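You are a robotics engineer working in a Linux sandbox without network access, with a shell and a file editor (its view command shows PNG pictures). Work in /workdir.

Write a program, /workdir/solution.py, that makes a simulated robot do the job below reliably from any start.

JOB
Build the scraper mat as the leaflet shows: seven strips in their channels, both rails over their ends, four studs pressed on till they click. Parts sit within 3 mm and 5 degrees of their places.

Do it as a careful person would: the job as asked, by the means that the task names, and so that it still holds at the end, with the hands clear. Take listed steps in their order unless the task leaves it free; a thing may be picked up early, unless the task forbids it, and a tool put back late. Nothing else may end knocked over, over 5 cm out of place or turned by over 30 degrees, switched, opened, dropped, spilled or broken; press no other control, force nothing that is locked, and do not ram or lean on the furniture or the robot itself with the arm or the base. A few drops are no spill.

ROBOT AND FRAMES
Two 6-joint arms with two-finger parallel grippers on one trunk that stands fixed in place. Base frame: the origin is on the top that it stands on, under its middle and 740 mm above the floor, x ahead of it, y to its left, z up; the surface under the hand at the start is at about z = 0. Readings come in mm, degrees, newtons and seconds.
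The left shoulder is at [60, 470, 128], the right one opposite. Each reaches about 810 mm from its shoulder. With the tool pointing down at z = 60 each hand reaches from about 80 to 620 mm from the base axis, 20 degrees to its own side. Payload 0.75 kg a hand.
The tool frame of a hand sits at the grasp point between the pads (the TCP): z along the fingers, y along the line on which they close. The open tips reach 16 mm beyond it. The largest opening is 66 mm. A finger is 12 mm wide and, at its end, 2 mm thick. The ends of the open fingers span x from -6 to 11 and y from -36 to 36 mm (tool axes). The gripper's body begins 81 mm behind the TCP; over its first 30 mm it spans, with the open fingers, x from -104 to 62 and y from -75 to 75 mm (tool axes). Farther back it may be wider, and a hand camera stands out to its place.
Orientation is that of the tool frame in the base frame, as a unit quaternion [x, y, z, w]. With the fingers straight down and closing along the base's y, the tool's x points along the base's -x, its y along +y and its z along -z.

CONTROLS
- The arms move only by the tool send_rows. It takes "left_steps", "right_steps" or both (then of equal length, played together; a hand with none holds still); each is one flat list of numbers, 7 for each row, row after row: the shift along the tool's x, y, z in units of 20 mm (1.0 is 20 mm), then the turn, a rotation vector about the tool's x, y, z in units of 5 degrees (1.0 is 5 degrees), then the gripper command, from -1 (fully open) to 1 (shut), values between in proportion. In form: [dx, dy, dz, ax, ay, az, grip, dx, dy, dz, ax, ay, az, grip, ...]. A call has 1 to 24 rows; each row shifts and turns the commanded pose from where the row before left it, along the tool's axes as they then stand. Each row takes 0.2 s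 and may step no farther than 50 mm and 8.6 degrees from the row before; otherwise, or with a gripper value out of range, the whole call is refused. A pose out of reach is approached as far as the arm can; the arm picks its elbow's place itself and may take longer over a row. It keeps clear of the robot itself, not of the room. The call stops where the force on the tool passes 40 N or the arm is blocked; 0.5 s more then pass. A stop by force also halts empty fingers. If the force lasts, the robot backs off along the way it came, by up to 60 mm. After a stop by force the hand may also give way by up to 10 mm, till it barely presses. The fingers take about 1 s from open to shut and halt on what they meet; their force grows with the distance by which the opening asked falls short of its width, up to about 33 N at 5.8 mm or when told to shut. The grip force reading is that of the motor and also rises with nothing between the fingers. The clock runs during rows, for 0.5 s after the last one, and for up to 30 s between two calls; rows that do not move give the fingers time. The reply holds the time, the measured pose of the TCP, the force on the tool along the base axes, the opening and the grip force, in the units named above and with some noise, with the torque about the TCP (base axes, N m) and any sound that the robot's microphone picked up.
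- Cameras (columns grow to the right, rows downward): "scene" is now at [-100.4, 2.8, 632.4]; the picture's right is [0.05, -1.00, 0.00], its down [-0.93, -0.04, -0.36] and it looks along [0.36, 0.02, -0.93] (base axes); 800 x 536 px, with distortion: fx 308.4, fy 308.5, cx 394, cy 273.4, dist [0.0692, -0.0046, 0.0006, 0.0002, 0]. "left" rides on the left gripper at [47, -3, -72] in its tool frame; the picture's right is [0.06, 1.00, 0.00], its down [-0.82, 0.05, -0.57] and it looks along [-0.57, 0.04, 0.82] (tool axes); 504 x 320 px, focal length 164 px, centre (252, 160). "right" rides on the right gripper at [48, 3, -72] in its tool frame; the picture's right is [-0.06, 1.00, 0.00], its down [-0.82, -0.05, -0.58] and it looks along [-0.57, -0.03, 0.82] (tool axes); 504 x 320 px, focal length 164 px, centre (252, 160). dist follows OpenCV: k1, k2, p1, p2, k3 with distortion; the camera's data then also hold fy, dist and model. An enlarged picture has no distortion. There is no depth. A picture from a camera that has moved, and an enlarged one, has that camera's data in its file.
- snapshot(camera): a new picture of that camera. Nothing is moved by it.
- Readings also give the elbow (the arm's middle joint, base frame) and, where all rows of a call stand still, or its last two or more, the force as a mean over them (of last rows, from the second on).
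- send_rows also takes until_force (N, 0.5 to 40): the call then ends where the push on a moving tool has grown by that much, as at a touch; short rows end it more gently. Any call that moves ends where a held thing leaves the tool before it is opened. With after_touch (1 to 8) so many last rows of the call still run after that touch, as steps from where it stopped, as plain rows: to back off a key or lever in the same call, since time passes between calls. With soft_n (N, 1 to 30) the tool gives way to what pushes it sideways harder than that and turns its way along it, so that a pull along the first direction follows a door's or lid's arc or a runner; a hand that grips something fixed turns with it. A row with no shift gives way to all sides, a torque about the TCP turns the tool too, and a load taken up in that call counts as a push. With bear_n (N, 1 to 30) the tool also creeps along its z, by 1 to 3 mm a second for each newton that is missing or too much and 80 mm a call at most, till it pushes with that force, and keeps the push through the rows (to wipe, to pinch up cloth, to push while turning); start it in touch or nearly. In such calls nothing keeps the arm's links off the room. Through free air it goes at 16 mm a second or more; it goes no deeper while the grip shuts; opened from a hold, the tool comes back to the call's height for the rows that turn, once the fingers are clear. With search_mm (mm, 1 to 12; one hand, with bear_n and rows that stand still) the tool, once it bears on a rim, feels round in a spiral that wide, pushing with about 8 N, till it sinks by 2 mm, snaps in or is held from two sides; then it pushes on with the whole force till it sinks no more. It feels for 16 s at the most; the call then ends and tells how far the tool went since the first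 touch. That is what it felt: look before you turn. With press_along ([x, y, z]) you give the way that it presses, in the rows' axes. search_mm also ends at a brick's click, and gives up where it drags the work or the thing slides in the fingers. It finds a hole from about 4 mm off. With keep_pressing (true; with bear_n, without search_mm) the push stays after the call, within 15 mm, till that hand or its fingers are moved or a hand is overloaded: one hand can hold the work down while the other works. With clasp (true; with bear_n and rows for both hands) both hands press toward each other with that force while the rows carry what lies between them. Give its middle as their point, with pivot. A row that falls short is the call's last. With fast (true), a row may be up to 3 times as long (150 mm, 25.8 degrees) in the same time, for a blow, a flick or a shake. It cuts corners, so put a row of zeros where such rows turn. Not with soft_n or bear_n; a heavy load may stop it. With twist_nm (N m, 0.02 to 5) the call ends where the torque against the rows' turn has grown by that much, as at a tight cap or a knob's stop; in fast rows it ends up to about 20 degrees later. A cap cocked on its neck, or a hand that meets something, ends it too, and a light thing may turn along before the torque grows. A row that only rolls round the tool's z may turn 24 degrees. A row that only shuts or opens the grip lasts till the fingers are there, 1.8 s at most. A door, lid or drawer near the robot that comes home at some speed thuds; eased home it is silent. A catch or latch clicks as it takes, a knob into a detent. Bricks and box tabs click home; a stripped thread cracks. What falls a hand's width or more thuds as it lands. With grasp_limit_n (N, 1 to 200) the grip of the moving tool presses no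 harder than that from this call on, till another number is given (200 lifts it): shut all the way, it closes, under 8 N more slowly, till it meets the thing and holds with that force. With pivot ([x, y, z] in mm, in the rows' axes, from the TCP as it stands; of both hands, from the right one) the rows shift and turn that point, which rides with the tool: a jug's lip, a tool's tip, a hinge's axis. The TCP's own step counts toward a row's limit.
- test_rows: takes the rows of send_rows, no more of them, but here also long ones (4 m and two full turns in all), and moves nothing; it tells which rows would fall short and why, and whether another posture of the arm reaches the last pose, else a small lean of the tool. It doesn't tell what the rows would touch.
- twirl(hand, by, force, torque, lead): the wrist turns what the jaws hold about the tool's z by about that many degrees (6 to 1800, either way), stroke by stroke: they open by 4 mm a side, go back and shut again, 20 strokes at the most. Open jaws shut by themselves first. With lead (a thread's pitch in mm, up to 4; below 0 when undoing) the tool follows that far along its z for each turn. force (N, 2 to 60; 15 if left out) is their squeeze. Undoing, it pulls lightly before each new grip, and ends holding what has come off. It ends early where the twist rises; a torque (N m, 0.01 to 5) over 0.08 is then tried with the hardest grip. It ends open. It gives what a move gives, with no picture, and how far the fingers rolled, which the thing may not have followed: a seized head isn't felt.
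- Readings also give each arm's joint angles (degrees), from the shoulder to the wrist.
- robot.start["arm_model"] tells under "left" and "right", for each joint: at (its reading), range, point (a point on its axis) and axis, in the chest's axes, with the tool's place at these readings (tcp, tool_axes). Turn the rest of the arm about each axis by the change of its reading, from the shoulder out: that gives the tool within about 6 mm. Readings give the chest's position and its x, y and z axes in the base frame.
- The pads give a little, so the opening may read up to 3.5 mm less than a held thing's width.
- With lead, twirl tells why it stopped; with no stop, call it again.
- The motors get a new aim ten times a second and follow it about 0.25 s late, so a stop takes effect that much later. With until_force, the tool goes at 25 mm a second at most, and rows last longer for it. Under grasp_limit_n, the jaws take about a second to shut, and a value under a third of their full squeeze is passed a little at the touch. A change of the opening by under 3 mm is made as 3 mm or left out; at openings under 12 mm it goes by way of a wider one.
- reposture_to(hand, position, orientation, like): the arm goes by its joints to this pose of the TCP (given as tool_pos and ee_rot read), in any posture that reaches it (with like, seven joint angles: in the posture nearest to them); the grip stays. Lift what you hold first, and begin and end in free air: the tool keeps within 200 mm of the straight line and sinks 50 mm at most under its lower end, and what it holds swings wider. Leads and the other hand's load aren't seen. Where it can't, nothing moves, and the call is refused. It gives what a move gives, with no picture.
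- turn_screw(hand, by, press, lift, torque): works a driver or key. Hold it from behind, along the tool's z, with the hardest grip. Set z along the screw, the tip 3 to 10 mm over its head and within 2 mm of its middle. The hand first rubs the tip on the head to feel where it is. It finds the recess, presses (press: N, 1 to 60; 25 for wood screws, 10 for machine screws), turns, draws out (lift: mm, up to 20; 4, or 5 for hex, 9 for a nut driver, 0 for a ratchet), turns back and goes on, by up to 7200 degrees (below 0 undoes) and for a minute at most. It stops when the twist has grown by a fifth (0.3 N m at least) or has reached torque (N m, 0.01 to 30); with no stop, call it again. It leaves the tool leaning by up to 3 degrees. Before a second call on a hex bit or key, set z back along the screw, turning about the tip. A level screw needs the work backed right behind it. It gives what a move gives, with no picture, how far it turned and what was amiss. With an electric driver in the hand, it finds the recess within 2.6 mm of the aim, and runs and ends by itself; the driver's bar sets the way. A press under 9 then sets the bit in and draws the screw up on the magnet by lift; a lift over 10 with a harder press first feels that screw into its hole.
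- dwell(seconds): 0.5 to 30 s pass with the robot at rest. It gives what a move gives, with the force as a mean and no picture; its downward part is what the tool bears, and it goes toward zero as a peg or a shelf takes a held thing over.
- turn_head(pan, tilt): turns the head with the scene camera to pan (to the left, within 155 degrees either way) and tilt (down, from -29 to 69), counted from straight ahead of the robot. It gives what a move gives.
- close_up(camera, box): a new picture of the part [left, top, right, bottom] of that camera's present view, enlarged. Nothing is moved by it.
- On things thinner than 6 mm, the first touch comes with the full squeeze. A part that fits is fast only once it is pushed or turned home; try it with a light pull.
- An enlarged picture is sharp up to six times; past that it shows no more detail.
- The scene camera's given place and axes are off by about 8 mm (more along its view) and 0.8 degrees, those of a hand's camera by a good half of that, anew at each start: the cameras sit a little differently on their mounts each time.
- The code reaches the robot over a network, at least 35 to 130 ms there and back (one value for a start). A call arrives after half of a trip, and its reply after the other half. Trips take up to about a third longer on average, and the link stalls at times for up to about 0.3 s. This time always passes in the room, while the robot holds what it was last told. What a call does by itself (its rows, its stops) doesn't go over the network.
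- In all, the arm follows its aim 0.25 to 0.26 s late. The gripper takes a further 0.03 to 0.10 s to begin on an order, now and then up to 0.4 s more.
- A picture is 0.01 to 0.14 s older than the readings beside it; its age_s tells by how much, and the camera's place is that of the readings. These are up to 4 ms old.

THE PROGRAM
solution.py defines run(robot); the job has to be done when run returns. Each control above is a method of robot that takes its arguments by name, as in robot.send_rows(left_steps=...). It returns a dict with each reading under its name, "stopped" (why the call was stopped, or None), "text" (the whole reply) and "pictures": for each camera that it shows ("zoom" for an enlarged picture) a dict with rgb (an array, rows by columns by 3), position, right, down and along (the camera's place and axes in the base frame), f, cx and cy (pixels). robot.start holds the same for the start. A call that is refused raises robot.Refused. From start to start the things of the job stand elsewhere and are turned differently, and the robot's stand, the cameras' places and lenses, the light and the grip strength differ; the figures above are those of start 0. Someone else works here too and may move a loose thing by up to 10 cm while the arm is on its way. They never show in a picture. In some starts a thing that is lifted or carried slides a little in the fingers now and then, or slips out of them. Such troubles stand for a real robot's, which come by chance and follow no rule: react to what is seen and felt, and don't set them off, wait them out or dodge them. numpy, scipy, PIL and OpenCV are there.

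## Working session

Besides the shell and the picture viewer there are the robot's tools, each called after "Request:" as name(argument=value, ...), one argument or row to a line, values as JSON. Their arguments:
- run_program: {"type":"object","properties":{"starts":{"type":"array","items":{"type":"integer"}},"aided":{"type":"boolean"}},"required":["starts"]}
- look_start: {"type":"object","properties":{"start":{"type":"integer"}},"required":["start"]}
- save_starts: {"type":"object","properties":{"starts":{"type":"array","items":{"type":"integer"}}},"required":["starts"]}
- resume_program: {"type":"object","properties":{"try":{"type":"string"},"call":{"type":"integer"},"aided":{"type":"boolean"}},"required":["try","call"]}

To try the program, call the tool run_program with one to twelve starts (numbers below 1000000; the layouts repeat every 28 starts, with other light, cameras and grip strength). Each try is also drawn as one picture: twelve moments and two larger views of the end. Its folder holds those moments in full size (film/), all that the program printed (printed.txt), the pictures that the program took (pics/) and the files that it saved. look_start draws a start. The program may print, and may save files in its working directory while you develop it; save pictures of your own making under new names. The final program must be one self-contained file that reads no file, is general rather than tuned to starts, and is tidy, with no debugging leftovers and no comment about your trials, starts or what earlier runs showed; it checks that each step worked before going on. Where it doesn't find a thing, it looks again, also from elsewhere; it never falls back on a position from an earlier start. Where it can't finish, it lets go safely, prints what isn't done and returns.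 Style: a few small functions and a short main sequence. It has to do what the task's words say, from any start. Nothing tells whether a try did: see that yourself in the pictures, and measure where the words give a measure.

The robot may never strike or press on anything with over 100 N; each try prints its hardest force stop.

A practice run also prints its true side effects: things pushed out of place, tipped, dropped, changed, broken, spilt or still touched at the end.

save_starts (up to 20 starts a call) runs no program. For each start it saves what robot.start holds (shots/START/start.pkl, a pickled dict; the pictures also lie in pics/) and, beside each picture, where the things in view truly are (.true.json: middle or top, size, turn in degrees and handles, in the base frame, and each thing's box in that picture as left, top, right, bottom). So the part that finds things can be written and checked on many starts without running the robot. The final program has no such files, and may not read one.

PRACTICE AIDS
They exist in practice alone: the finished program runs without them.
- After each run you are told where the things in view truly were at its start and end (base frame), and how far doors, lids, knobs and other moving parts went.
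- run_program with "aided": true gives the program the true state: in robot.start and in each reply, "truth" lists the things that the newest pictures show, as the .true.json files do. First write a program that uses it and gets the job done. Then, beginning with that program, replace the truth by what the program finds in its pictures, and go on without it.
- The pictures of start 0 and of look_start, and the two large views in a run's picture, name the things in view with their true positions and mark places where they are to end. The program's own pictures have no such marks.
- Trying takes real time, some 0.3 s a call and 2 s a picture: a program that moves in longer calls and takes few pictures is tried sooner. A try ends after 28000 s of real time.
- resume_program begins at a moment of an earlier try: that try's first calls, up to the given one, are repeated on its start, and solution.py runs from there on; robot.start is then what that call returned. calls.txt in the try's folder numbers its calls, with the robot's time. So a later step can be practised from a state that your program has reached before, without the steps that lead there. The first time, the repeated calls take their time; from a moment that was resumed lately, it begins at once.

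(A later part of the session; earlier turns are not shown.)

```bash
cd /workdir && cat src/a_geom.py src/b_find.py
```

```text
"""Builds the scraper mat: seven strips, two rails, four press studs.

Lengths are in mm and angles in degrees; poses are 4 x 4 matrices. The arms' own readings are
only rough, so every grasp and every fit is guided by outlines of the parts seen in the pictures.
The file goes from the tools (poses, shapes, pictures, arms, planning) to the job; run is at its end.
"""
from contextlib import suppress
from dataclasses import dataclass
from functools import cache
from itertools import product

import cv2
import numpy as np
from scipy import ndimage
from scipy.spatial.transform import Rotation

inv, norm = np.linalg.inv, np.linalg.norm


# ---------------------------------------------------------------- poses

def pose(x=0.0, y=0.0, z=0.0, rx=0.0, ry=0.0, rz=0.0):
    """The pose with this place and rotation vector."""
    T = np.eye(4)
    T[:3, :3] = Rotation.from_rotvec([rx, ry, rz], degrees=True).as_matrix()
    T[:3, 3] = x, y, z
    return T


def six(T):
    """Place and rotation vector of a pose."""
    return np.r_[T[:3, 3], Rotation.from_matrix(T[:3, :3]).as_rotvec(degrees=True)]


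def frame(axes, place):
    T = pose(*place)
    T[:3, :3] = Rotation.from_matrix(np.transpose(axes)).as_matrix()
    return T


def apply(T, points):
    """The points moved by a pose, or by each in a stack of poses."""
    return np.asarray(points) @ T[..., :3, :3].swapaxes(-1, -2) + (T[:3, 3] if T.ndim == 2 else T[:, None, :3, 3])


def heading(T):
    return np.degrees(np.arctan2(T[1, 0], T[0, 0]))


def level(T, z=0.0):
    """The pose laid flat at this height."""
    return pose(T[0, 3], T[1, 3], z, rz=heading(T))


UP = np.array([0.0, 0.0, 1.0])
DOWN = np.diag([-1.0, 1.0, -1.0, 1.0])


# ---------------------------------------------------------------- shapes

# Brightness, redness and blueness from the logarithms of red, green and blue.
TINTS = np.array([[1 / 3, 1 / 3, 1 / 3], [1, -1, 0], [-0.5, -0.5, 1]])
# How the inside of an outline differs from the outside in these.
DARK, LIGHT, METAL, SHINY, YELLOW, RED, GREEN, SLATE, BLACK = range(9)
LOOKS = np.array([[-1, 0, 0], [2.3, 0, 0], [0, 0, 3], [1.5, 0, 3], [0, 0, -0.5], [0, 0.4, 0], [0, -0.8, 0],
                  [-0.6, 0, 3], [-0.2, 0, 0]]) @ TINTS


def line(a, b, front, back, look, step=4.0):
    """Points of an edge that shows where the face on its left is turned to the eye, and the other away.

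    Each row holds the point, the edge's direction, the two faces' normals and the look.
    """
    way = np.subtract(b, a) / norm(np.subtract(b, a))
    count = max(1, int((norm(np.subtract(b, a)) - 3) / step))
    points = np.add(a, b) / 2 + step * (np.arange(count)[:, None] - (count - 1) / 2) * way
    return np.c_[points, np.tile([*way, *front, *back, look], (count, 1))]


def sides(corners):
    """The sides of a polygon, each with how densely it is sampled."""
    return [(a, b, 2 if norm(b - a) < 40 else 4) for a, b in zip(corners, np.roll(corners, -1, 0))]


def face(corners, z, look, up=UP):
    """The outline of a level face, or of a mark on one."""
    return np.vstack([line((*a, z), (*b, z), up, -up, look, step) for a, b, step in sides(corners[::int(up[2])])])


def prism(corners, foot, top, look, ends=None):
    """The edges of a prism, from whichever side it is seen. Its short sides may look different."""
    rows, normals = [], [np.cross((*(b - a), 0), UP) / norm(b - a) for a, b, _ in sides(corners)]
    for i, (a, b, step) in enumerate(sides(corners)):
        rim = ends if ends is not None and step == 2 else look
        for p, q, one, other, *rest in (((*a, top), (*b, top), UP, normals[i], rim, step),
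                                        ((*a, foot), (*b, foot), normals[i], -UP, rim, step),
                                        ((*a, top), (*a, foot), normals[i], normals[i - 1], look, 2)):
            rows += [line(p, q, one, other, *rest), line(q, p, other, one, *rest)]
    return np.vstack(rows)


def oblong(x, y):
    return np.array([(x, y), (-x, y), (-x, -y), (x, -y)])


def circle(radius, count):
    angles = np.arange(count) * 2 * np.pi / count
    return radius * np.c_[np.cos(angles), np.sin(angles)]


def block(x, y, z0, z1, at=(0, 0)):
    """A solid as the half-spaces n . p <= d that bound it."""
    return np.c_[np.vstack([np.eye(3), -np.eye(3)]), [x + at[0], y + at[1], z1, x - at[0], y - at[1], -z0]]


def drum(radius, top, at=(0, 0)):
    return np.vstack([np.c_[circle(1, 12), np.zeros(12), radius + circle(1, 12) @ at], [0, 0, 1, top], [0, 0, -1, 0]])


def finger_solids(gap):
    """The fingers in the hand's frame, which lies midway between their tips."""
    return [solid for s in (1, -1) for solid in (
        np.array([[0, -s, -0.07, 1.5 - gap / 2], [0, s, 0.45, gap / 2 + 3], [1, 0, 0.2, 6.3], [-1, 0, 0.37, 6.1],
                  [0, 0, 1, 1.2], [0, 0, -1, 100]]), block(15.5, 17.5, -100, -48, (0, s * (gap / 2 + 25))))]


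def finger_edges(gap):
    lines = [((10.2, 13, -26.7), (5.4, 2.6, -2.7), 14), ((3, 0.2, 0), (-4, 0.2, 0), 6),
             ((-6.1, 0.3, -3.7), (-18.7, 3.8, -38.7), 14)]
    rows = np.vstack([np.c_[np.linspace(a, b, n), np.tile(np.subtract(b, a), (n, 1)), np.full(n, BLACK)]
                      for a, b, n in lines]) + [0, gap / 2, 0, 0, 0, 0, 0]
    return np.vstack([rows, rows * [1, -1, 1, -1, 1, -1, 1]])


CHANNEL_FLOOR, BED_TOP, RAIL_TOP, PIN_TOP = 5.0, 12.0, 20.0, 27.0
PITCH, PIN_X, PIN_Y = 36.0, 108.0, 138.0
STRIPS = ("green", "red", "brush", "grey")
SIZES = {"rail": (300, 32, 8), "stud": (20, 20, 12), **{kind: (230, 22, 22) for kind in STRIPS}}
PINS = [(x, y) for y in (PIN_Y, -PIN_Y) for x in (PIN_X, -PIN_X)]
SOLIDS = {"bed": [block(125, 150, 0, 10.5)] + [block(3, 3, 0, PIN_TOP, pin) for pin in PINS],
          "robot": [drum(52, 30), drum(26, 160)] + [drum(radius, top, (60, y)) for y in (470, -470)
                                                    for radius, top in ((102, 22), (68, 80), (45, 160))],
          "rail": [block(150, 16, 0, 8)],
          "stud": [drum(9.3, 11.5)],
          "leaflet": [np.vstack([block(190, 210, 0, 270), [-0.91, 0, 0.42, 0]])],
          **{kind: [block(115, 12, 0, 6), block(88.7, 10.9, 6, 21.2)] for kind in STRIPS}}


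@cache
def outline(kind):
    """The edges by which a thing is known; its long axis is x, its underside z = 0."""
    if kind == "bed":
        rims = [face(oblong(115.8, 12.6)[::-1] + (0, PITCH * k), BED_TOP, LIGHT)[::2] for k in range(-3, 4)]
        return np.vstack([prism(oblong(125, 149.8), 2.2, BED_TOP, DARK), *rims])
    if kind == "leaflet":
        corners = [(46, 210, 100), (0, 210, 0), (0, -210, 0), (46, -210, 100)]
        return np.vstack([line(a, b, (-1, 0, 0.46), (1, 0, -0.46), METAL, 8) for a, b in zip(corners, corners[1:])])
    if kind == "rail":
        holes = [face(circle(3.8, 12) + (x, 0), 8, DARK) for x in (PIN_Y, -PIN_Y)]
        return np.vstack([prism(oblong(150.2, 16.1), 0, 8, METAL), *holes])
    if kind == "stud":
        return np.vstack([prism(circle(9.65, 32), 0.8, 10.9, YELLOW), face(circle(3.4, 12), 0, DARK, -UP)])
    width, foot, top = (10.7, 6.4, 20.8) if kind == "brush" else (11.1, 7.3, 21.1)
    pile = prism(oblong(88.7, width), foot, top, {"red": RED, "green": GREEN}.get(kind, SLATE), DARK)
    plate = prism(oblong(115.2, 12), 0, 6, METAL)
    by_pile = (abs(plate[:, 0]) < 92) & (plate[:, 2] == 6)
    plate[by_pile, 12] = SHINY
    return np.vstack([pile, plate[~by_pile | (plate[:, 8] < 1)]])


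@dataclass(eq=False)
class Thing:
    kind: str
    pose: np.ndarray
    askew_in: object = None     # the picture that shows it, if it doesn't lie squarely on the table

    def solids(self):
        return [(self.pose, planes) for planes in SOLIDS[self.kind]]

    def points(self):
        return apply(self.pose, outline(self.kind)[::3, :3])

    def edges(self, eye):
        """Points, directions and looks of the outline as it shows from that eye."""
        rows = outline(self.kind)
        rays = apply(inv(self.pose), eye) - rows[:, :3]
        matt = ~np.isin(rows[:, 12], (METAL, SHINY))        # upright metal only mirrors the table
        front, back = (((rays * normals).sum(1) > 0) & (matt | (normals @ self.pose[2, :3] > 0.4))
                       for normals in (rows[:, 6:9], rows[:, 9:12]))
        rows = rows[front & ~back]
        return np.c_[apply(self.pose, rows[:, :3]), rows[:, 3:6] @ self.pose[:3, :3].T, rows[:, 12]]

    def quarters(self):
        """By how many quarter turns it has toppled."""
        x, y, z = self.pose[2, :3]
        tipped = np.arctan2(np.hypot(x, y), z) if self.kind == "stud" else -np.arctan2(y, z) * (self.kind in STRIPS)
        return round(tipped * 2 / np.pi)

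    def stance(self):
        """A frame in its middle, with z through the side that lies uppermost."""
        middle, turn = pose(z=SIZES.get(self.kind, (0, 0, 0))[2] / 2), 90 * self.quarters()
        if self.kind == "stud":
            return middle @ pose(rz=np.degrees(np.arctan2(*self.pose[2, 1::-1])) * (turn == 90)) @ pose(ry=turn)
        return middle @ pose(rx=turn)


def hidden(eye, points, solids):
    """Which points lie behind one of the solids."""
    covered = np.zeros(len(points), bool)
    for T, planes in solids:
        start = apply(inv(T), eye)
        rays = apply(inv(T), points) - start
        rate = rays @ planes[:, :3].T + 1e-9
        cross = (planes[:, 3] - 0.5 - planes[:, :3] @ start) / rate
        enter = np.where(rate < 0, cross, 0).max(1)
        leave = np.where(rate > 0, cross, 1).min(1)
        covered |= enter < np.minimum(leave, 1 - 0.5 / norm(rays, axis=1))
    return covered


def besides(thing, things):
    return [other for other in things if other is not thing]


def clearance(points, things):
    """About how far each point is from the nearest of the things; negative inside one."""
    return np.min([(apply(inv(T), points) @ planes[:, :3].T - planes[:, 3]).max(-1)
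                   for thing in things for T, planes in thing.solids()], 0)


# ---------------------------------------------------------------- pictures

class View:
    """One undistorted picture, with the pose of its camera."""

    def __init__(self, picture, camera_pose=None, solids=()):
        self.rgb = picture["rgb"].astype(np.float32)
        self.f, self.centre = picture["f"], np.array([picture["cx"] - 0.5, picture["cy"] - 0.5])
        self.given = frame([picture[k] for k in ("right", "down", "along")], picture["position"])
        self.pose = self.given if camera_pose is None else camera_pose
        self.solids = list(solids)      # what is in the way: the fingers

    def project(self, points):
        c = apply(inv(self.pose), points)
        return self.centre + self.f * c[..., :2] / np.maximum(c[..., 2:], 1e-3)

    def shows(self, points, margin=4):
        uv = self.project(points)
        return ((uv > margin) & (uv < np.array(self.rgb.shape[1::-1]) - 1 - margin)).all(-1)

    def sample(self, uv):
        uv = uv.astype(np.float32)
        return 8 + cv2.remap(self.rgb, uv[..., 0], uv[..., 1], cv2.INTER_LINEAR, borderMode=cv2.BORDER_REPLICATE)

    def edges(self, things, others=()):
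        """The edges of the things that nothing hides in this picture."""
        eye = self.pose[:3, 3]
        rows = np.vstack([thing.edges(eye) for thing in things])
        rows = rows[self.shows(rows[:, :3])]
        things = {*things, *others}
        strips = [thing for thing in things if thing.kind in STRIPS]
        if strips:      # the rim of a filled channel no longer shows
            rows = rows[(rows[:, 6] != LIGHT) | (clearance(rows[:, :3], strips) > 3)]
        over_bed = hidden(eye, 3 * rows[:, :3] - 2 * eye, [s for t in things if t.kind == "bed" for s in t.solids()])
        rows[over_bed & (rows[:, 6] == METAL), 6] = SHINY
        rows = rows[~over_bed | (rows[:, 6] != SLATE)]      # dark sides hardly show against the bed
        return rows[~hidden(eye, rows[:, :3], self.solids + [s for thing in things for s in thing.solids()])]


def probe(view, edges, pivot, reach):
    """Searches across each edge. Gives how far a move about the pivot shifts it in the picture,
    and for each shift (half pixels from -reach to reach) the nearest step in the picture."""
    points = edges[:, :3]
    uv = view.project(points)
    along = view.project(points + 0.01 * edges[:, 3:6]) - uv
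    along /= norm(along, axis=1, keepdims=True)
    outward = along[:, ::-1] * [-1, 1]
    rates = np.stack([((view.project(apply(pivot @ pose(*step) @ inv(pivot), points)) - uv) * outward).sum(1)
                      for step in 0.01 * np.eye(6)], 1) / 0.01
    shifts = np.arange(-reach, reach + 0.1, 0.5)
    profile = sum(view.sample((uv + t * along)[:, None] + shifts[:, None] * outward[:, None])
                  for t in (-2.4, -1.2, 0, 1.2, 2.4))
    slope = (-2 * ndimage.gaussian_filter1d(profile, 1.6, 1, order=1, mode="nearest")
             / ndimage.gaussian_filter1d(profile, 7, 1, mode="nearest") * LOOKS[edges[:, 6:].astype(int)]).sum(2)
    before, after = np.roll(slope, 1, 1), np.roll(slope, -1, 1)
    peak = (slope > 0.035) & (slope > before) & (slope >= after)
    peak &= slope > 0.45 * ndimage.maximum_filter1d(slope, 17)
    peak[:, [0, -1]] = False
    place = shifts + 0.25 * (after - before) / np.maximum(2 * slope - before - after, 1e-6)
    row, column = ndimage.distance_transform_edt(~peak, sampling=[1e3, 1], return_indices=True)[1]
    return rates, np.where(row == np.arange(len(uv))[:, None], place[row, column], 1e3)


def align(sightings, pivot, spread, tries=1):
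    """Moves edges till they match their pictures.

    sightings are pairs of a view and its edges; spread is how far they may be off, along and
    about the pivot's axes. Gives the move, the shares of the edges across the pivot's x and y
    that match, and how sure the move is.
    """
    sightings = [(view, edges) for view, edges in sightings if len(edges)]
    stiffness = np.diag(1 / np.square(spread))
    if not sightings:
        return np.eye(4), np.zeros(2), stiffness
    total = np.zeros(6)
    for reach, widths, count in ((40, (10, 7, 5, 4, 3, 2, 2), tries), (8, (2.5, 2, 1.5), 1), (5, (1.5, 1.2, 1.2), 1)):
        move = pivot @ pose(*total) @ inv(pivot)
        found = [probe(view, np.c_[apply(move, e[:, :3]), e[:, 3:6] @ move[:3, :3].T, e[:, 6]],
                       pivot @ pose(*total), reach) for view, e in sightings]
        rates, nearest = (np.vstack(parts) for parts in zip(*found))
        steps = np.random.default_rng(0).normal(size=(count, 6)) * spread
        steps[0] = 0
        for width in widths:
            shift = steps @ rates.T
            column = np.clip(np.round(2 * (shift + reach)), 0, 4 * reach).astype(int)
            miss = nearest[np.arange(len(rates)), column] - shift
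            weight = 1 / (1 + (miss / width) ** 2) ** 2
            firm = (weight[:, None] * rates.T) @ rates / (4 * width ** 2) + stiffness
            pull = (weight * miss) @ rates / (4 * width ** 2) - (total + steps) @ stiffness
            steps += np.linalg.solve(firm, pull[..., None])[..., 0]
        best = np.argmax(np.sqrt(weight).sum(1) - 2 * np.square((total + steps) / spread).sum(1))
        total = six(pose(*total) @ pose(*steps[best]))
    matching, telling = abs(miss[0]) < 1.2 + 0.4 * norm(rates[:, :3], axis=1), abs(rates[:, :2]) + 1e-4
    return pivot @ pose(*total) @ inv(pivot), matching @ telling / telling.sum(0), firm[0]


# ---------------------------------------------------------------- finding things

# Brightness, redness and blueness against the table's, how much they vary, and the patch that has them.
COLOURS = {"bed": ((-1.2, -0.05, 0.17), (0.45, 0.15, 0.1), (250, 300, 10)),
           "leaflet": ((0.3, -0.02, 0.09), (0.45, 0.15, 0.05), (40, 420, 0)),
           "green": ((-0.9, -0.43, 0.02), (0.6, 0.18, 0.2), (180, 22, 16)),
           "red": ((-1.0, 0.8, -0.38), (0.6, 0.3, 0.25), (180, 22, 16)),
           "brush": ((-1.4, -0.03, 0.13), (0.45, 0.15, 0.1), (180, 22, 16)),
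           "grey": ((-0.6, -0.03, 0.14), (0.25, 0.15, 0.06), (180, 22, 16)),
           "rail": ((0.15, -0.02, 0.11), (0.4, 0.15, 0.045), (300, 28, 8)),
           "stud": ((-0.5, 0.18, -1.2), (0.6, 0.25, 0.45), (20, 20, 8))}
CELL = 4.0
TABLE = np.stack(np.meshgrid(np.arange(-140, 760, CELL), np.arange(-860, 860, CELL), [0.0],
                             indexing="ij"), -1)[:, :, 0]


def tints(view, points):
    return np.log(view.sample(view.project(points))) @ TINTS.T


def table_tint(view):
    """The table's colour in this picture: the commonest among the lighter and warmer ones."""
    middle = TABLE[50:180:2, 70:-70:2]
    seen = tints(view, middle)[view.shows(middle)]
    seen = seen[seen[:, 0] > np.percentile(seen[:, 0], 30)]
    return np.median(seen[seen[:, 2] < np.percentile(seen[:, 2], 70)], 0)


def likeness(view, kind, points):
    colour, spread, _ = COLOURS[kind]
    return np.exp(-0.5 * np.square((tints(view, points) - table_tint(view) - colour) / spread).sum(-1))


def patch_scores(kind, turn, alike, metal):
    """How well a thing of this kind, turned so, fits the colours round each cell of the table."""
    length, width, _ = COLOURS[kind][2]
    span = int(np.hypot(length, width) / 2 / CELL) + 8
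    grid = np.stack(np.mgrid[-span:span + 1, -span:span + 1, 0:1], -1)[:, :, 0] * CELL
    x, y, _ = np.moveaxis(apply(pose(rz=-turn), grid), -1, 0)
    out = np.maximum(abs(x - (kind == "leaflet") * length / 2) - length / 2, abs(y) - width / 2)
    inside, around = out < 0, (out > 8) & (out < 20) & ((x < length) | (kind != "leaflet"))
    scores = cv2.filter2D(alike, -1, inside / inside.sum() - around / around.sum(), borderType=cv2.BORDER_CONSTANT)
    if kind in STRIPS:
        tabs = (abs(abs(x) - 105) < 9) & (abs(y) < 10)
        scores *= 0.5 + np.minimum(0.5, cv2.filter2D(metal, -1, tabs / tabs.sum()))
    return scores


def candidates(view, kind, known, before=None):
    """Poses, the best first, where a patch of this kind's colour and size shows.

    With an earlier picture, what has changed since counts too: it may have fallen there, any way up.
    """
    points = TABLE + [0, 0, COLOURS[kind][2][2]]
    free = view.shows(points) & (np.hypot(points[..., 0] - 60, abs(points[..., 1]) - 380) < 720)
    solids = view.solids + [solid for thing in known for solid in thing.solids()]
    free[free] = ~hidden(view.pose[:3, 3], points[free], solids)
    alike, metal = likeness(view, kind, points), likeness(view, "rail", TABLE + [0, 0, 6])
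    if before:
        change = tints(view, points) - table_tint(view) - tints(before, points) + table_tint(before)
        changed = np.clip(norm(change * (1, 2, 3), axis=-1) / 0.25 - 0.5, 0, 1) * before.shows(points)
        alike, free = np.maximum(alike, metal * (kind in STRIPS)), 0.4 * free + 0.6 * changed
    turns = {"stud": [0], "bed": range(-45, 45, 3), "leaflet": range(-30, 30, 2)}.get(kind, range(-90, 90, 3))
    scores = [patch_scores(kind, turn, alike * free, metal) for turn in turns]
    best, which = np.max(scores, 0), np.argmax(scores, 0)
    peaks = np.argwhere((best == ndimage.maximum_filter(best, 9)) & (best > (0.1 if before else 0.3)))
    return [pose(*TABLE[i, j], rz=turns[which[i, j]]) for i, j in sorted(peaks, key=lambda p: -best[tuple(p)])[:8]]


def refit(thing, views, others, spread, tries=40):
    """Moves the thing to where the pictures show it. Gives the shares of its ends and sides that they bear out."""
    sightings = [(view, view.edges([thing], others)) for view in views]
    move, match, _ = align(sightings, thing.pose @ thing.stance(), np.array(spread), tries)
    thing.pose = move @ thing.pose
    return match


def sliding(thing, mm):
    """How far off a thing may be that stays flat on its support."""
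    return [mm, mm, 0.01, 0.01, 0.01, mm * (4 if thing.kind == "stud" else 0.3)]


def tumbling(thing, mm):
    """How far off a thing may be that lies anyhow."""
    return [mm, mm, 2, 10, 10, 4 * mm] if thing.kind == "stud" else [mm, mm, 7, 2 * mm + 2, 3, 0.4 * mm]


def lies_there(thing, view, others, within):
    """Whether the picture shows the thing where it is thought to be."""
    seen = Thing(thing.kind, thing.pose)
    ends, sides = refit(seen, [view], besides(thing, others), [2, 2, 0.01, 0.01, 0.01, 0.7])
    shown = ends > (0.6 if thing.kind == "stud" else 0.75) and sides > 0.4
    return shown and norm(seen.points() - thing.points(), axis=1).max() < within


def landings(view, kind, place, known):
    """The ways in which a thing may have come to rest that shows at this place."""
    if kind == "stud":
        turns = [pose(), pose(ry=180)] + [pose(rz=a) @ pose(ry=b) for a in range(0, 360, 45) for b in (90, 40, 140)]
    else:
        turns = [pose(rx=a) for a in {"leaflet": [0], "rail": [0, 35, -35]}.get(kind, range(0, 360, 45))]
    middle = apply(place, (0, 0, COLOURS[kind][2][2]))
    ray = (view.pose[:3, 3] - middle) / (view.pose[2, 3] - middle[2])
    for turn in turns:
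        thing = Thing(kind, pose(*middle, rz=heading(place)) @ turn)
        thing.pose = thing.pose @ pose(*-thing.stance()[:3, 3])
        lifts = (np.arange(0, 60, 2) - thing.points()[:, 2].min())[:, None] * ray
        if (thing.pose @ thing.stance())[2, 2] > 0.99:
            yield Thing(kind, pose(*lifts[0]) @ thing.pose)
        room = clearance(thing.points() + lifts[:, None], known).min(1)
        if room.min() < 6 and kind != "leaflet":        # it may lie on something
            for lift in lifts[(room > -2) & np.r_[True, room[:-1] <= -2]]:
                yield Thing(kind, pose(*lift) @ thing.pose, view)


def recognise(view, kind, place, known):
    """The thing at this place, lying in the way that explains the picture best, and how well it does."""
    options = [(0, 0, None)]
    for thing in landings(view, kind, place, known):
        spread = tumbling if thing.askew_in else sliding
        refit(thing, [view], known, np.multiply(spread(thing, 5), [1 if kind == "stud" else 3, 1, 1, 1, 1, 1]), 100)
        match = refit(thing, [view], known, spread(thing, 1.5), 10)
        sunk = min(clearance(thing.points(), known).min(), thing.points()[:, 2].min())
        if match.min() > 0.3 and stands_free(thing, known) and sunk > (-9 if thing.askew_in else -3):
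            odd = bool(thing.askew_in) + bool(thing.quarters())
            score = (match.mean() - 0.45 - 0.04 * odd) * len(view.edges([thing], known)) ** 0.5
            options.append((score, match.mean(), thing))
    return max(options, key=lambda option: option[0])


def stands_free(thing, known):
    return clearance((thing.pose @ thing.stance())[:3, 3], known) > 2


def has_its_colour(view, thing):
    """Whether an upright strip's pile is more like its kind's than like any other's."""
    if thing.kind not in STRIPS or thing.quarters():
        return True
    pile = apply(thing.pose, [list(product(range(-80, 81, 4), (-5, 0, 5), [21]))])
    return max(STRIPS, key=lambda kind: likeness(view, kind, pile).mean()) == thing.kind


def search(view, places, closer, kind, count, known):
    """Up to so many more things of this kind at these places in the view; closer gives a good picture of a thing."""
    found, doubtful = [], []
    for place in places:
        if len(found) < count:
            score, match, thing = recognise(closer(Thing(kind, place)), kind, place, known + found)
            if score > 1.5 and has_its_colour(view, thing):
                found += [thing] * bool(match > 0.82)
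                doubtful.append((score, thing))
    for _, thing in sorted(doubtful, key=lambda option: -option[0]):
        if len(found) < count and stands_free(thing, known + found):
            found.append(thing)
    return found


class Head:
    """The scene camera. Its errors are measured on the bed, whose shape is known."""

    def __init__(self, robot):
        self.robot, self.error = robot, np.eye(4)

    def turn(self, pan, tilt):
        self.robot.turn_head(pan=pan, tilt=tilt)
        self.lens = self.robot.snapshot(camera="scene")["pictures"]["scene"]

    def view(self, points=None):
        """A new picture: the whole view, or enlarged round these points."""
        lens = self.lens
        size = np.array(lens["rgb"].shape[1::-1])
        middle, half = size / 2, size / 2
        if points is not None:
            seen = apply(inv(View(lens).given @ self.error), points)
            matrix = np.array([[lens["f"], 0, lens["cx"]], [0, lens["f"], lens["cy"]], [0, 0, 1]])
            uv = cv2.projectPoints(seen, np.zeros(3), np.zeros(3), matrix, lens.get("dist"))[0][:, 0]
            half = half * np.clip(((np.ptp(uv, axis=0) + 30) / size).max(), 1 / 6, 1)
            middle = np.clip((uv.min(0) + uv.max(0)) / 2, half, size - half)
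        box = [int(v) for v in np.r_[middle - half, middle + half]]
        view = View(self.robot.close_up(camera="scene", box=box)["pictures"]["zoom"])
        view.pose = view.given @ self.error
        return view

    def close_up(self, thing):
        return self.view(thing.points())

    def find_bed(self):
        for place in candidates(self.view(), "bed", []):
            bed = Thing("bed", place)
            view = self.close_up(bed)
            refit(bed, [view], [], sliding(bed, 6), 100)
            for _ in range(2):
                if refit(bed, [view], [], [5, 5, 8, 0.8, 0.8, 0.8]).min() < 0.7:
                    break
                view.pose = level(bed.pose) @ inv(bed.pose) @ view.pose
                bed.pose = level(bed.pose)
            else:
                self.error = inv(view.given) @ view.pose
                return bed
```

```bash
cd /workdir && cat src/c_arm.py src/d_plan.py
```

```text
# ---------------------------------------------------------------- arms

JOINTS = [0, 1, 3, 4, 5, 6]
TIPS = pose(4, 0, 16)                                   # the hand's frame in the tool's
FULL_SPAN = 598                                         # from shoulder to wrist, with some bend left
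RAISED = pose(z=50)                                     # how high above its place a part is carried
SAG = np.array([0, 1.3, 0.3, 0, 0, 0])                  # how far each joint hangs below its command
PLAY = np.array([0.14, 1.03, 0.33, 0.1, 0.14, 0.1])     # how far friction holds each joint back
GIVE = np.array([0, 0.0124, 0.0145, 0.03, 0.03, 0])     # how soft the joints are
BODY = np.array([(x, side * y, z) for side in (1, -1) for x, y, z in (
    *((x, y, z) for x, y in ((-108, 35), (58, 35), (-35, 75), (35, 75)) for z in (-97, -127)),
    (15, 58, -48), (-15, 58, -48), (20, 30, -40), (-20, 30, -40), (55, 10, -80))])
UNKNOWN = np.diag(np.square([2, 2, 2, 3, 3, 3, 2, 2, 2, 0.4, 0.4, 0.4, 10, 10, 2, 0.25, 0.25, 0.8] + [0] * 6))
BLUR = np.diag(np.square([0.2, 0.2, 0.2, 0.06, 0.06, 0.06]))      # what a picture can't resolve
SLIDE = np.diag(np.square([1.5, 0.1, 0.6, 0.2, 1.5, 0.1]))        # how a part may shift in the fingers


class Trouble(Exception):
    """A step has not worked."""


def carried(T):
    """Takes a small move along a frame's axes to the same move along its parent's."""
    R = T[:3, :3]
    return np.block([[R, np.cross(T[:3, 3], R.T).T * np.pi / 180], [np.zeros((3, 3)), R]])


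class Arm:
    """One arm. Its poses are those of the hand as the hand's camera finds it, not as it reads."""

    def __init__(self, robot, side):
        self.robot, self.side, self.readings = robot, side, robot.start
        model, chest = robot.start["arm_model"][side], np.array(robot.start["chest position"])
        self.zero, self.range, points, axes = (np.array(model[k])[JOINTS] for k in ("at", "range", "point", "axis"))
        self.points, self.axes = points + chest, axes / norm(axes, axis=1, keepdims=True)
        self.rest = frame(model["tool_axes"], model["tcp"] + chest)
        self.shoulder = self.points[1]
        self.home = pose(300, self.shoulder[1], 280) @ DOWN
        self.mount = inv(self.tool(self.joints) @ TIPS) @ View(robot.start["pictures"][side]).given
        self.error = np.zeros(18)       # of the joints' zeros, of the hand on the wrist, of the arm's stand
        self.doubt = UNKNOWN.copy()     # of these, and of the held part's pose in the fingers
        self.sag, self.slack = SAG, np.zeros(6)
        self.plan, self.aim = self.joints, None
        self.opening, self.clicked = 66.0, False
        self.held = self.grip = self.source = None      # the part, its pose in the hand, and where it lay
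        self.seed = self.solve(self.home, self.plan)

    @property
    def joints(self):
        return np.array(self.readings[self.side + "_joint angles"])[JOINTS]

    @property
    def gap(self):
        return self.readings[self.side + "_finger_gap"]

    def tool(self, q, rates=False):
        """The tool's pose at these joint readings, and if asked how each joint moves it."""
        T, screws = np.eye(4), []
        for axis, point, angle in zip(self.axes, self.points, np.radians(q - self.zero)):
            screws.append([T[:3, :3] @ axis, apply(T, point)])
            step = np.eye(4)
            step[:3, :3] = cv2.Rodrigues(axis * angle)[0]
            step[:3, 3] = point - step[:3, :3] @ point
            T = T @ step
        T = T @ self.rest
        axes, points = np.transpose(screws, (1, 0, 2))
        return (T, carried(inv(T)) @ np.c_[np.cross(points, axes) * np.pi / 180, axes].T) if rates else T

    def hand(self, q=None):
        q = self.joints if q is None else q
        return pose(*self.error[12:]) @ self.tool(q + self.error[:6]) @ TIPS @ pose(*self.error[6:12])

    def aims(self, hand):
        """For a pose of the hand, or a stack of them: the model's tool pose, and the way from shoulder to wrist."""
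        tool = inv(pose(*self.error[12:])) @ hand @ inv(TIPS @ pose(*self.error[6:12]))
        return tool, (tool @ (0, 0, -200, 1))[..., :3] - self.shoulder

    def solve(self, hand, q):
        """The joint readings, near q, that put the hand at this pose, or as near as a bent elbow allows."""
        wanted, span = self.aims(hand)
        wanted, q = pose(*span * min(0, FULL_SPAN / norm(span) - 1)) @ wanted, q + self.error[:6]
        for _ in range(60):
            T, rates = self.tool(q, True)
            step = np.linalg.solve(rates.T @ rates + 1e-4 * np.eye(6), rates.T @ six(inv(T) @ wanted))
            q = q + step * min(1, 12 / abs(step).max())
            if abs(step).max() < 0.01:
                break
        q[5] = (q[5] + 180) % 360 - 180
        return q - self.error[:6]

    def strain(self, hand):
        """How awkward this pose is for the joints; infinite where they can't take it."""
        q = self.solve(hand, self.seed)
        spare = min(*(q - self.range[:, 0]), *(self.range[:, 1] - q), q[4] - 15)
        return (q[5] / 100) ** 2 if spare > 8 else np.inf

    def command(self, q):
        """The pose to command for these joint readings: each joint is led by its sag and its play."""
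        lead = self.slack * PLAY - self.sag
        lead[1] += (0.23 * self.slack[1] - 0.47) * (norm(self.tool(q)[:2, 3] - self.shoulder[:2]) - 450) / 150
        return self.tool(q + lead)

    def call(self, control, **arguments):
        """Has the robot move; where it stops, the plan is taken back to where the arm is."""
        try:
            self.readings = control(**arguments)
        except self.robot.Refused as refusal:
            raise Trouble(f"refused: {refusal}") from None
        self.clicked |= any(sound in self.readings["text"].partition("heard")[2] for sound in ("snap", "click"))
        if self.held:
            self.held.pose = self.hand() @ self.grip
        if self.readings["stopped"]:
            self.plan, self.aim, self.sag, self.slack = self.joints, self.tool(self.joints), SAG, np.zeros(6)
            raise Trouble(self.readings["stopped"])

    def anchor(self, hand):
        """Goes there by the joints, which also sets the commanded pose afresh."""
        plan = self.solve(hand, self.plan)
        aim = self.command(plan)
        self.call(self.robot.reposture_to, hand=self.side, position=aim[:3, 3].tolist(),
                  orientation=Rotation.from_matrix(aim[:3, :3]).as_quat().tolist())
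        self.plan, self.aim = plan, aim
        self.settle()

    def send(self, path):
        """Takes the arm through these joint readings: a row for each, or more where one would be too long."""
        rows = []
        for q in path:
            self.slack, self.plan = np.clip(self.slack + (q - self.plan) / 0.04, -1, 1), q
            start, way = self.aim, six(inv(self.aim) @ self.command(q))
            for share in np.linspace(0, 1, int(max(norm(way[:3]) / 48, norm(way[3:]) / 8.4)) + 2)[1:]:
                aim = start @ pose(*share * way)
                rows.append([*(six(inv(self.aim) @ aim) / [20, 20, 20, 5, 5, 5]).tolist(), 1 - self.opening / 33])
                self.aim = aim
        for i in range(0, len(rows), 24):
            self.call(self.robot.send_rows, **{self.side + "_steps": sum(rows[i:i + 24], [])})

    def bulk(self):
        """Points of the hand and of the part in it."""
        part = apply(self.grip, outline(self.held.kind)[::7, :3]) if self.held else np.zeros((1, 3))
        return np.vstack([BODY, part])

    def path(self, poses, step):
        """The joint readings along straight lines through these poses; where the hand tilts on the way, it rises."""
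        path, bulk = [self.plan], self.bulk()
        for hand in poses:
            first, last = path[-1], self.solve(hand, path[-1])
            start = self.hand(first)
            way, lowest = six(inv(start) @ hand), [apply(T, bulk)[:, 2].min() for T in (start, hand)]
            count = int(max(norm(way[:3]) / step, norm(way[3:]) / min(5, step / 2), abs(last - first).max() / 5) + 1)
            for share in np.arange(1, count + 1) / count:
                share += 0.3 * (share * share * (3 - 2 * share) - share)
                q = first + share * (last - first)
                between = self.hand(q)
                between[:3, 3] = start[:3, 3] + share * (hand[:3, 3] - start[:3, 3])
                between[2, 3] += max(0, np.interp(share, (0, 1), lowest) - apply(between, bulk)[:, 2].min())
                path.append(self.solve(between, q))
        return path[1:]

    def move(self, *poses, step=22):
        way = six(inv(self.hand(self.plan)) @ poses[-1])
        self.doubt += UNKNOWN * min(0.01, norm(way * [1, 1, 1, 2, 2, 2]) / 30000)
        self.send(self.path(poses, step))

    def travel(self, goal, things):
        """Goes to a pose above the work by the route that keeps best clear of the tall things."""
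        bulk, tall = self.bulk(), [thing for thing in things if thing.kind in ("robot", "leaflet")]
        start, routes = self.hand(self.plan), [[goal]]
        for x, y in ((280, 0.5), (340, 0.7)):
            hubs = [frame(T[:3, :3].T, (x, y * self.shoulder[1], min(start[2, 3], goal[2, 3]))) for T in (start, goal)]
            routes += [[hubs[0], goal], [hubs[1], goal], [*hubs, goal]]

        def risk(route):
            rooms = [clearance(apply(self.hand(q), bulk), tall).min() for q in self.path(route, 22)]
            return len(rooms) + np.square(np.maximum(0, 35 - np.array(rooms))).sum() / 10

        self.move(*min(routes, key=risk))
        self.settle()

    def push(self, base, newtons):
        """Presses straight down: each joint is led from its place by as much as that force bends it."""
        T, rates = self.tool(base, True)
        goal = base - newtons * GIVE * (T[2, :3] @ rates[:3])
        count = int(abs(goal - self.plan).max() / (0.15 if newtons else 0.6)) + 1
        self.send(np.linspace(self.plan, goal, count + 1)[1:])

    def withdraw(self):
        """Rises from wherever a mishap has left the arm."""
        hand = self.hand()
        self.move(pose(z=max(10, 85 - hand[2, 3])) @ hand, step=10)
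        self.anchor(self.hand())

    def parked(self):
        return norm(self.hand()[:3, 3] - self.home[:3, 3]) < 60

    def settle(self):
        """In free air: takes the place where the arm has come to rest as that of its command."""
        self.sag = np.clip(self.sag + self.joints - self.plan, SAG - 3, SAG + 3)
        self.plan = self.joints

    def reach(self, hand, within=1.0, step=22):
        """Goes to a pose in free air and corrects till it is there."""
        for _ in range(5):
            self.move(hand, step=step)
            if self.readings[self.side + "_force"][2] > 16 and self.hand()[2, 3] > hand[2, 3] + 3:
                raise Trouble("something is in the way")
            self.settle()
            miss = norm(six(inv(hand) @ self.hand()) * [1, 1, 1, 1, 1.5, 1.5])
            if miss < within:
                break
        if miss > 10:
            raise Trouble("the arm doesn't get there")

    def fingers(self, opening):
        self.opening = opening
        self.send([self.plan])

    def take(self, thing, hold, width):
        """Shuts the fingers, which centres the thing and sets it straight between them, and lifts it."""
        opening = self.opening
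        self.fingers(0)
        if not -4 < self.gap - width < 3:
            self.fingers(opening)
            raise Trouble("the grasp has missed")
        self.grip = pose(*six(inv(self.hand()) @ thing.pose @ hold) * [1, 0, 1, 0, 1, 0]) @ inv(hold)
        self.held, self.source = thing, self.hand() @ self.grip
        self.doubt[18:], self.doubt[:, 18:] = 0, 0
        self.doubt[18:, 18:] = 0.3 ** 2 * np.eye(6)
        self.rise()

    def rise(self):
        """Goes up. Open fingers first back out, the flatter the more one of them lies under the other."""
        hand = self.hand()
        clear = pose(*-20 * abs(hand[2, 1]) * hand[:2, 2]) @ hand @ pose(z=-20) if self.opening else pose(z=20) @ hand
        self.move(clear, pose(z=30) @ clear, step=10)
        self.settle()

    def let_go(self):
        self.held, self.plan, self.slack = None, self.joints, np.zeros(6)
        self.fingers(self.gap + 10)
        self.settle()
        self.rise()

    def view(self, enlarged=False):
        box = [126, 90, 378, 250] if enlarged else [0, 0, 504, 320]
        return self.attach(View(self.robot.close_up(camera=self.side, box=box)["pictures"]["zoom"]))

    def attach(self, view):
        """Puts the hand's picture, and the part in the hand, where the hand is now known to be."""
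        hand = self.hand()
        view.pose, view.solids = hand @ self.mount, [(hand, solid) for solid in finger_solids(self.gap)]
        if self.held:
            self.held.pose = hand @ self.grip
        return view

    def solids(self):
        return [(self.hand(), solid) for solid in finger_solids(self.gap) + [block(83, 75, -200, -85, (-25, 0))]]

    def find_fingers(self):
        """Measures how the camera sits on the hand, from pictures of the fingers at several openings."""
        for turn in (0, 40, -40):
            self.anchor(self.home @ pose(rz=turn))
            mount, sightings = self.mount, []
            for opening in (66, 38, 14):
                self.fingers(opening)
                view, edges = self.view(True), finger_edges(self.gap)
                view.pose = mount
                sightings.append((view, edges[view.shows(edges[:, :3])]))
            for _ in range(2):
                move, match, _ = align(sightings, np.eye(4), np.array([5, 5, 5, 0.4, 0.4, 0.4]), 300)
                mount = inv(move) @ mount
                for view, _ in sightings:
                    view.pose = mount
            if match.min() > 0.6:
                self.mount = mount
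                return
        raise Trouble(f"the {self.side} camera doesn't show the fingers")

    def rates(self):
        """How the errors move the hand along its own axes."""
        joints = carried(inv(TIPS)) @ self.tool(self.joints + self.error[:6], True)[1]
        return np.hstack([joints, np.eye(6), carried(inv(self.hand())), np.zeros((6, 6))])

    def learn(self, view, edges, pivot, rates, tries):
        """One step of a Kalman filter on the errors; rates tell how they move the edges about the pivot."""
        doubt = rates @ self.doubt @ rates.T + BLUR
        spread = 1.5 * np.sqrt(np.diag(doubt)) + [1, 1, 1, 0.3, 0.3, 0.3]
        move, match, firm = align([(view, edges)], pivot, spread, tries)
        shift = six(inv(pivot) @ move @ pivot)
        if match.mean() < 0.5 or abs(shift / spread).max() > 4:
            return np.zeros(2)
        told = firm - np.diag(1 / spread ** 2)
        gain = self.doubt @ rates.T @ inv(told @ doubt + np.eye(6))
        change = gain @ firm @ shift
        self.error, self.doubt = self.error + change[:18], self.doubt - gain @ told @ rates @ self.doubt
        if self.held:
            self.grip = self.grip @ pose(*change[18:])
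        return match

    def look(self, marks, others):
        """Finds the hand's true pose from the things in its picture. Gives the picture."""
        view = self.view()
        self.doubt[6:12, 6:12] += BLUR
        for tries in (200, 1):
            edges = view.edges(marks, others)
            if len(edges) > 10 and not self.learn(view, edges, self.hand(), -self.rates(), tries).any():
                self.doubt += 0.05 * UNKNOWN
                raise Trouble("the hand's camera doesn't show what it should")
            self.attach(view)
        return view

    def watch_part(self, view, above, others):
        """Finds how the part now sits in the fingers, in the hand's picture and in one from above."""
        for slide in (SLIDE, 16 * SLIDE):
            self.doubt[18:, 18:] += carried(inv(self.grip)) @ slide @ carried(inv(self.grip)).T
            matches = []
            for picture in (view, above):
                above.solids = self.solids()
                rates = np.eye(6, 24, 18) + (picture is above) * carried(inv(self.grip)) @ self.rates()
                matches.append(self.learn(picture, picture.edges([self.held], others), self.held.pose, rates, 100))
                self.attach(view)
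            if np.max(matches, 0).min() > 0.6:
                return
        raise Trouble("the part doesn't show in the fingers")


# ---------------------------------------------------------------- planning

RELAY = 5.0         # the cost of laying a part down on the way
SPOTS = np.array([pose(x, y, rz=turn) for x in range(110, 480, 20) for y in range(-520, 521, 20)
                  for turn in range(0, 180, 30)])


@dataclass
class Carry:
    """An arm takes a thing from where it lies to a goal."""
    cost: float
    arm: Arm = None
    thing: Thing = None
    hold: np.ndarray = None         # the hand's pose in the thing's frame
    approach: np.ndarray = None     # and before it grips, when it may tilt to keep off a wall
    goal: np.ndarray = None


@cache
def grasps(kind):
    """Ways to hold a part, the plainest first: their cost, the hand's pose about the middle, and the approach."""
    tilts = (0, 8, -8, 15, -15, 30, -30) if kind in STRIPS else (0,)
    shifts = (0,) if kind == "stud" else (0, 18, -18)
    tips = {"rail": -0.5, "stud": -1}.get(kind, 1)
    options = []
    for lean, tilt, x, shallow in product((0, 12, -12, 24, -24, 34, -34, 44), tilts, shifts, (0, 1)):
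        height = tips + shallow * SIZES[kind][2] / 4 + abs(lean) / 20       # a leaning tip's corner reaches lower
        options.append((2 * (lean / 22) ** 2 + (tilt / 8) ** 2 + (x / 8) ** 2 + 3 * shallow,
                        *(pose(x, 0, height, rx=roll) @ pose(ry=lean) @ DOWN for roll in (0, tilt))))
    return sorted(options, key=lambda option: option[0])


def ways_round(thing):
    """The turns about the vertical after which the thing can be taken alike."""
    step = 180 if thing.kind != "stud" else 90 if thing.quarters() else 30
    return np.array([pose(rz=turn) for turn in range(0, 360, step)])


def width(kind, hold):
    return SIZES[kind][2 if abs(hold[2, 1]) > 0.7 else 1]


def finger_room(hand, opening, things):
    backs = [(x * (5 + 0.37 * h), y * (opening / 2 + 1.4 + 0.43 * h), -h)
             for x, y, h in product((1, -1), (1, -1), (0, 10, 20))]
    return clearance(apply(hand, backs), things).min(-1)


def cheapest(carries):
    return min(carries, key=lambda carry: carry.cost)


class Planner:
    """Chooses the arm, the grasp and the goal of a carry. In later attempts a whim makes it try other ones."""

    def __init__(self, arms, things, attempt):
        self.arms, self.things = arms, things
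        self.whim, self.chance = np.clip(attempt - 1, 0, 6), np.random.default_rng(attempt)

    def easiest(self, arm, hands, opening, things, costs=0, limit=np.inf):
        """Of these poses of the hand, the cost and the number of the least awkward one to come down to."""
        spans = arm.aims(RAISED @ hands)[1]
        spare, off_shoulder = FULL_SPAN - norm(spans, axis=1), norm(spans[:, :2], axis=1)
        if spare.max() < 0:
            return np.inf, 0
        body = apply(hands, BODY)
        room = np.minimum(clearance(body, things), body[..., 2] + 3).min(1)
        lacks = np.maximum(0, [(55 - spare) / 18, (195 - off_shoulder) / 10, (30 - room) / 10,
                               (3 - finger_room(hands, opening, things)) / 4])
        costs = costs + np.square(lacks).sum(0) + self.whim * self.chance.random(len(hands))
        costs[(spare < 0) | (room < 8)] = np.inf
        best = np.inf, 0
        for i in np.argsort(costs)[:40]:
            if costs[i] < min(best[0], limit):
                best = min(best, (costs[i] + arm.strain(hands[i]), i))
        return best

    def carry(self, thing, goals, costs=0, without=None):
        """The best carry of the thing to one of these poses, which have these costs."""
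        others = [other for other in self.things if other not in (thing, without)]
        best, frames = Carry(np.inf), thing.stance() @ ways_round(thing)
        for (cost, grasp, approach), arm in product(grasps(thing.kind), self.arms):
            if cost > 0.7 * best.cost:
                break
            for turned in frames:
                opening = width(thing.kind, turned @ grasp) + 10
                hand = thing.pose @ turned @ approach
                taking = cost + self.easiest(arm, hand[None], opening, others, limit=best.cost - cost)[0]
                if taking < best.cost:
                    placing, i = self.easiest(arm, goals @ turned @ grasp, opening, others, costs, best.cost - taking)
                    carry = Carry(taking + placing, arm, thing, turned @ grasp, turned @ approach, goals[i])
                    best = cheapest([best, carry])
        return best

    def free_spots(self, thing):
        """The places on the table where the thing has room, and how much."""
        length, breadth, _ = SIZES[thing.kind]
        axis = np.linspace((breadth - length, 0, 6), (length - breadth, 0, 6), 11) / 2
        room = clearance(apply(SPOTS, axis), besides(thing, self.things)).min(1) - breadth / 2
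        return SPOTS[room > 10], room[room > 10]

    def righting(self, thing):
        """Lays a toppled part down so far turned that it tips back by a quarter turn; failing that, just as it is."""
        spots, room = (values[::7] for values in self.free_spots(thing))
        spots, room = np.vstack([spots, spots @ pose(rz=180)]), np.r_[room, room]
        costs = norm(spots[:, :2, 3] - thing.pose[:2, 3], axis=1) / 150 + (np.maximum(0, 40 - room) / 12) ** 2
        tipped = pose(z=11, ry=70) if thing.kind == "stud" else pose(z=19, rx=48 * np.sign(thing.quarters()))
        turns = ways_round(thing) if abs(thing.quarters()) == 2 else [pose()]
        carry = cheapest(self.carry(thing, spots @ tipped @ turn @ inv(thing.stance()), costs) for turn in turns)
        if carry.cost > 5 * RELAY:
            plain = self.carry(thing, spots @ pose(z=11) @ inv(thing.stance()), costs + 4 * RELAY)
            carry = cheapest([carry, plain])
        return carry

    def relays(self, thing, goals):
        """Carries to spots between the arms from where the goals are easier to reach, at the cost of both legs."""
        spots, room = self.free_spots(thing)
        chosen = []
        for spot in spots[np.argsort(norm(spots[:, :2, 3] - (130, 0), axis=1) / 10 - np.minimum(room, 35))]:
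            if len(chosen) < 3 and all(norm(spot[:2, 3] - other[:2, 3]) > 50 for other in chosen):
                chosen.append(spot)
                first = self.carry(thing, spot @ ways_round(thing))
                first.cost = max(first.cost, self.carry(Thing(thing.kind, spot), goals, without=thing).cost) + RELAY
                yield first

    def next_carry(self, parts, place):
        """The best carry of one of these parts toward the place."""
        if parts[0].quarters():
            carries = [self.righting(parts[0])]
        else:
            goals = place @ ways_round(parts[0])
            carries = [self.carry(part, goals) for part in parts]
            if cheapest(carries).cost > RELAY:
                carries += [carry for part in parts for carry in self.relays(part, goals)]
        if cheapest(carries).cost == np.inf:
            raise Trouble("no arm reaches it")
        return cheapest(carries)
```

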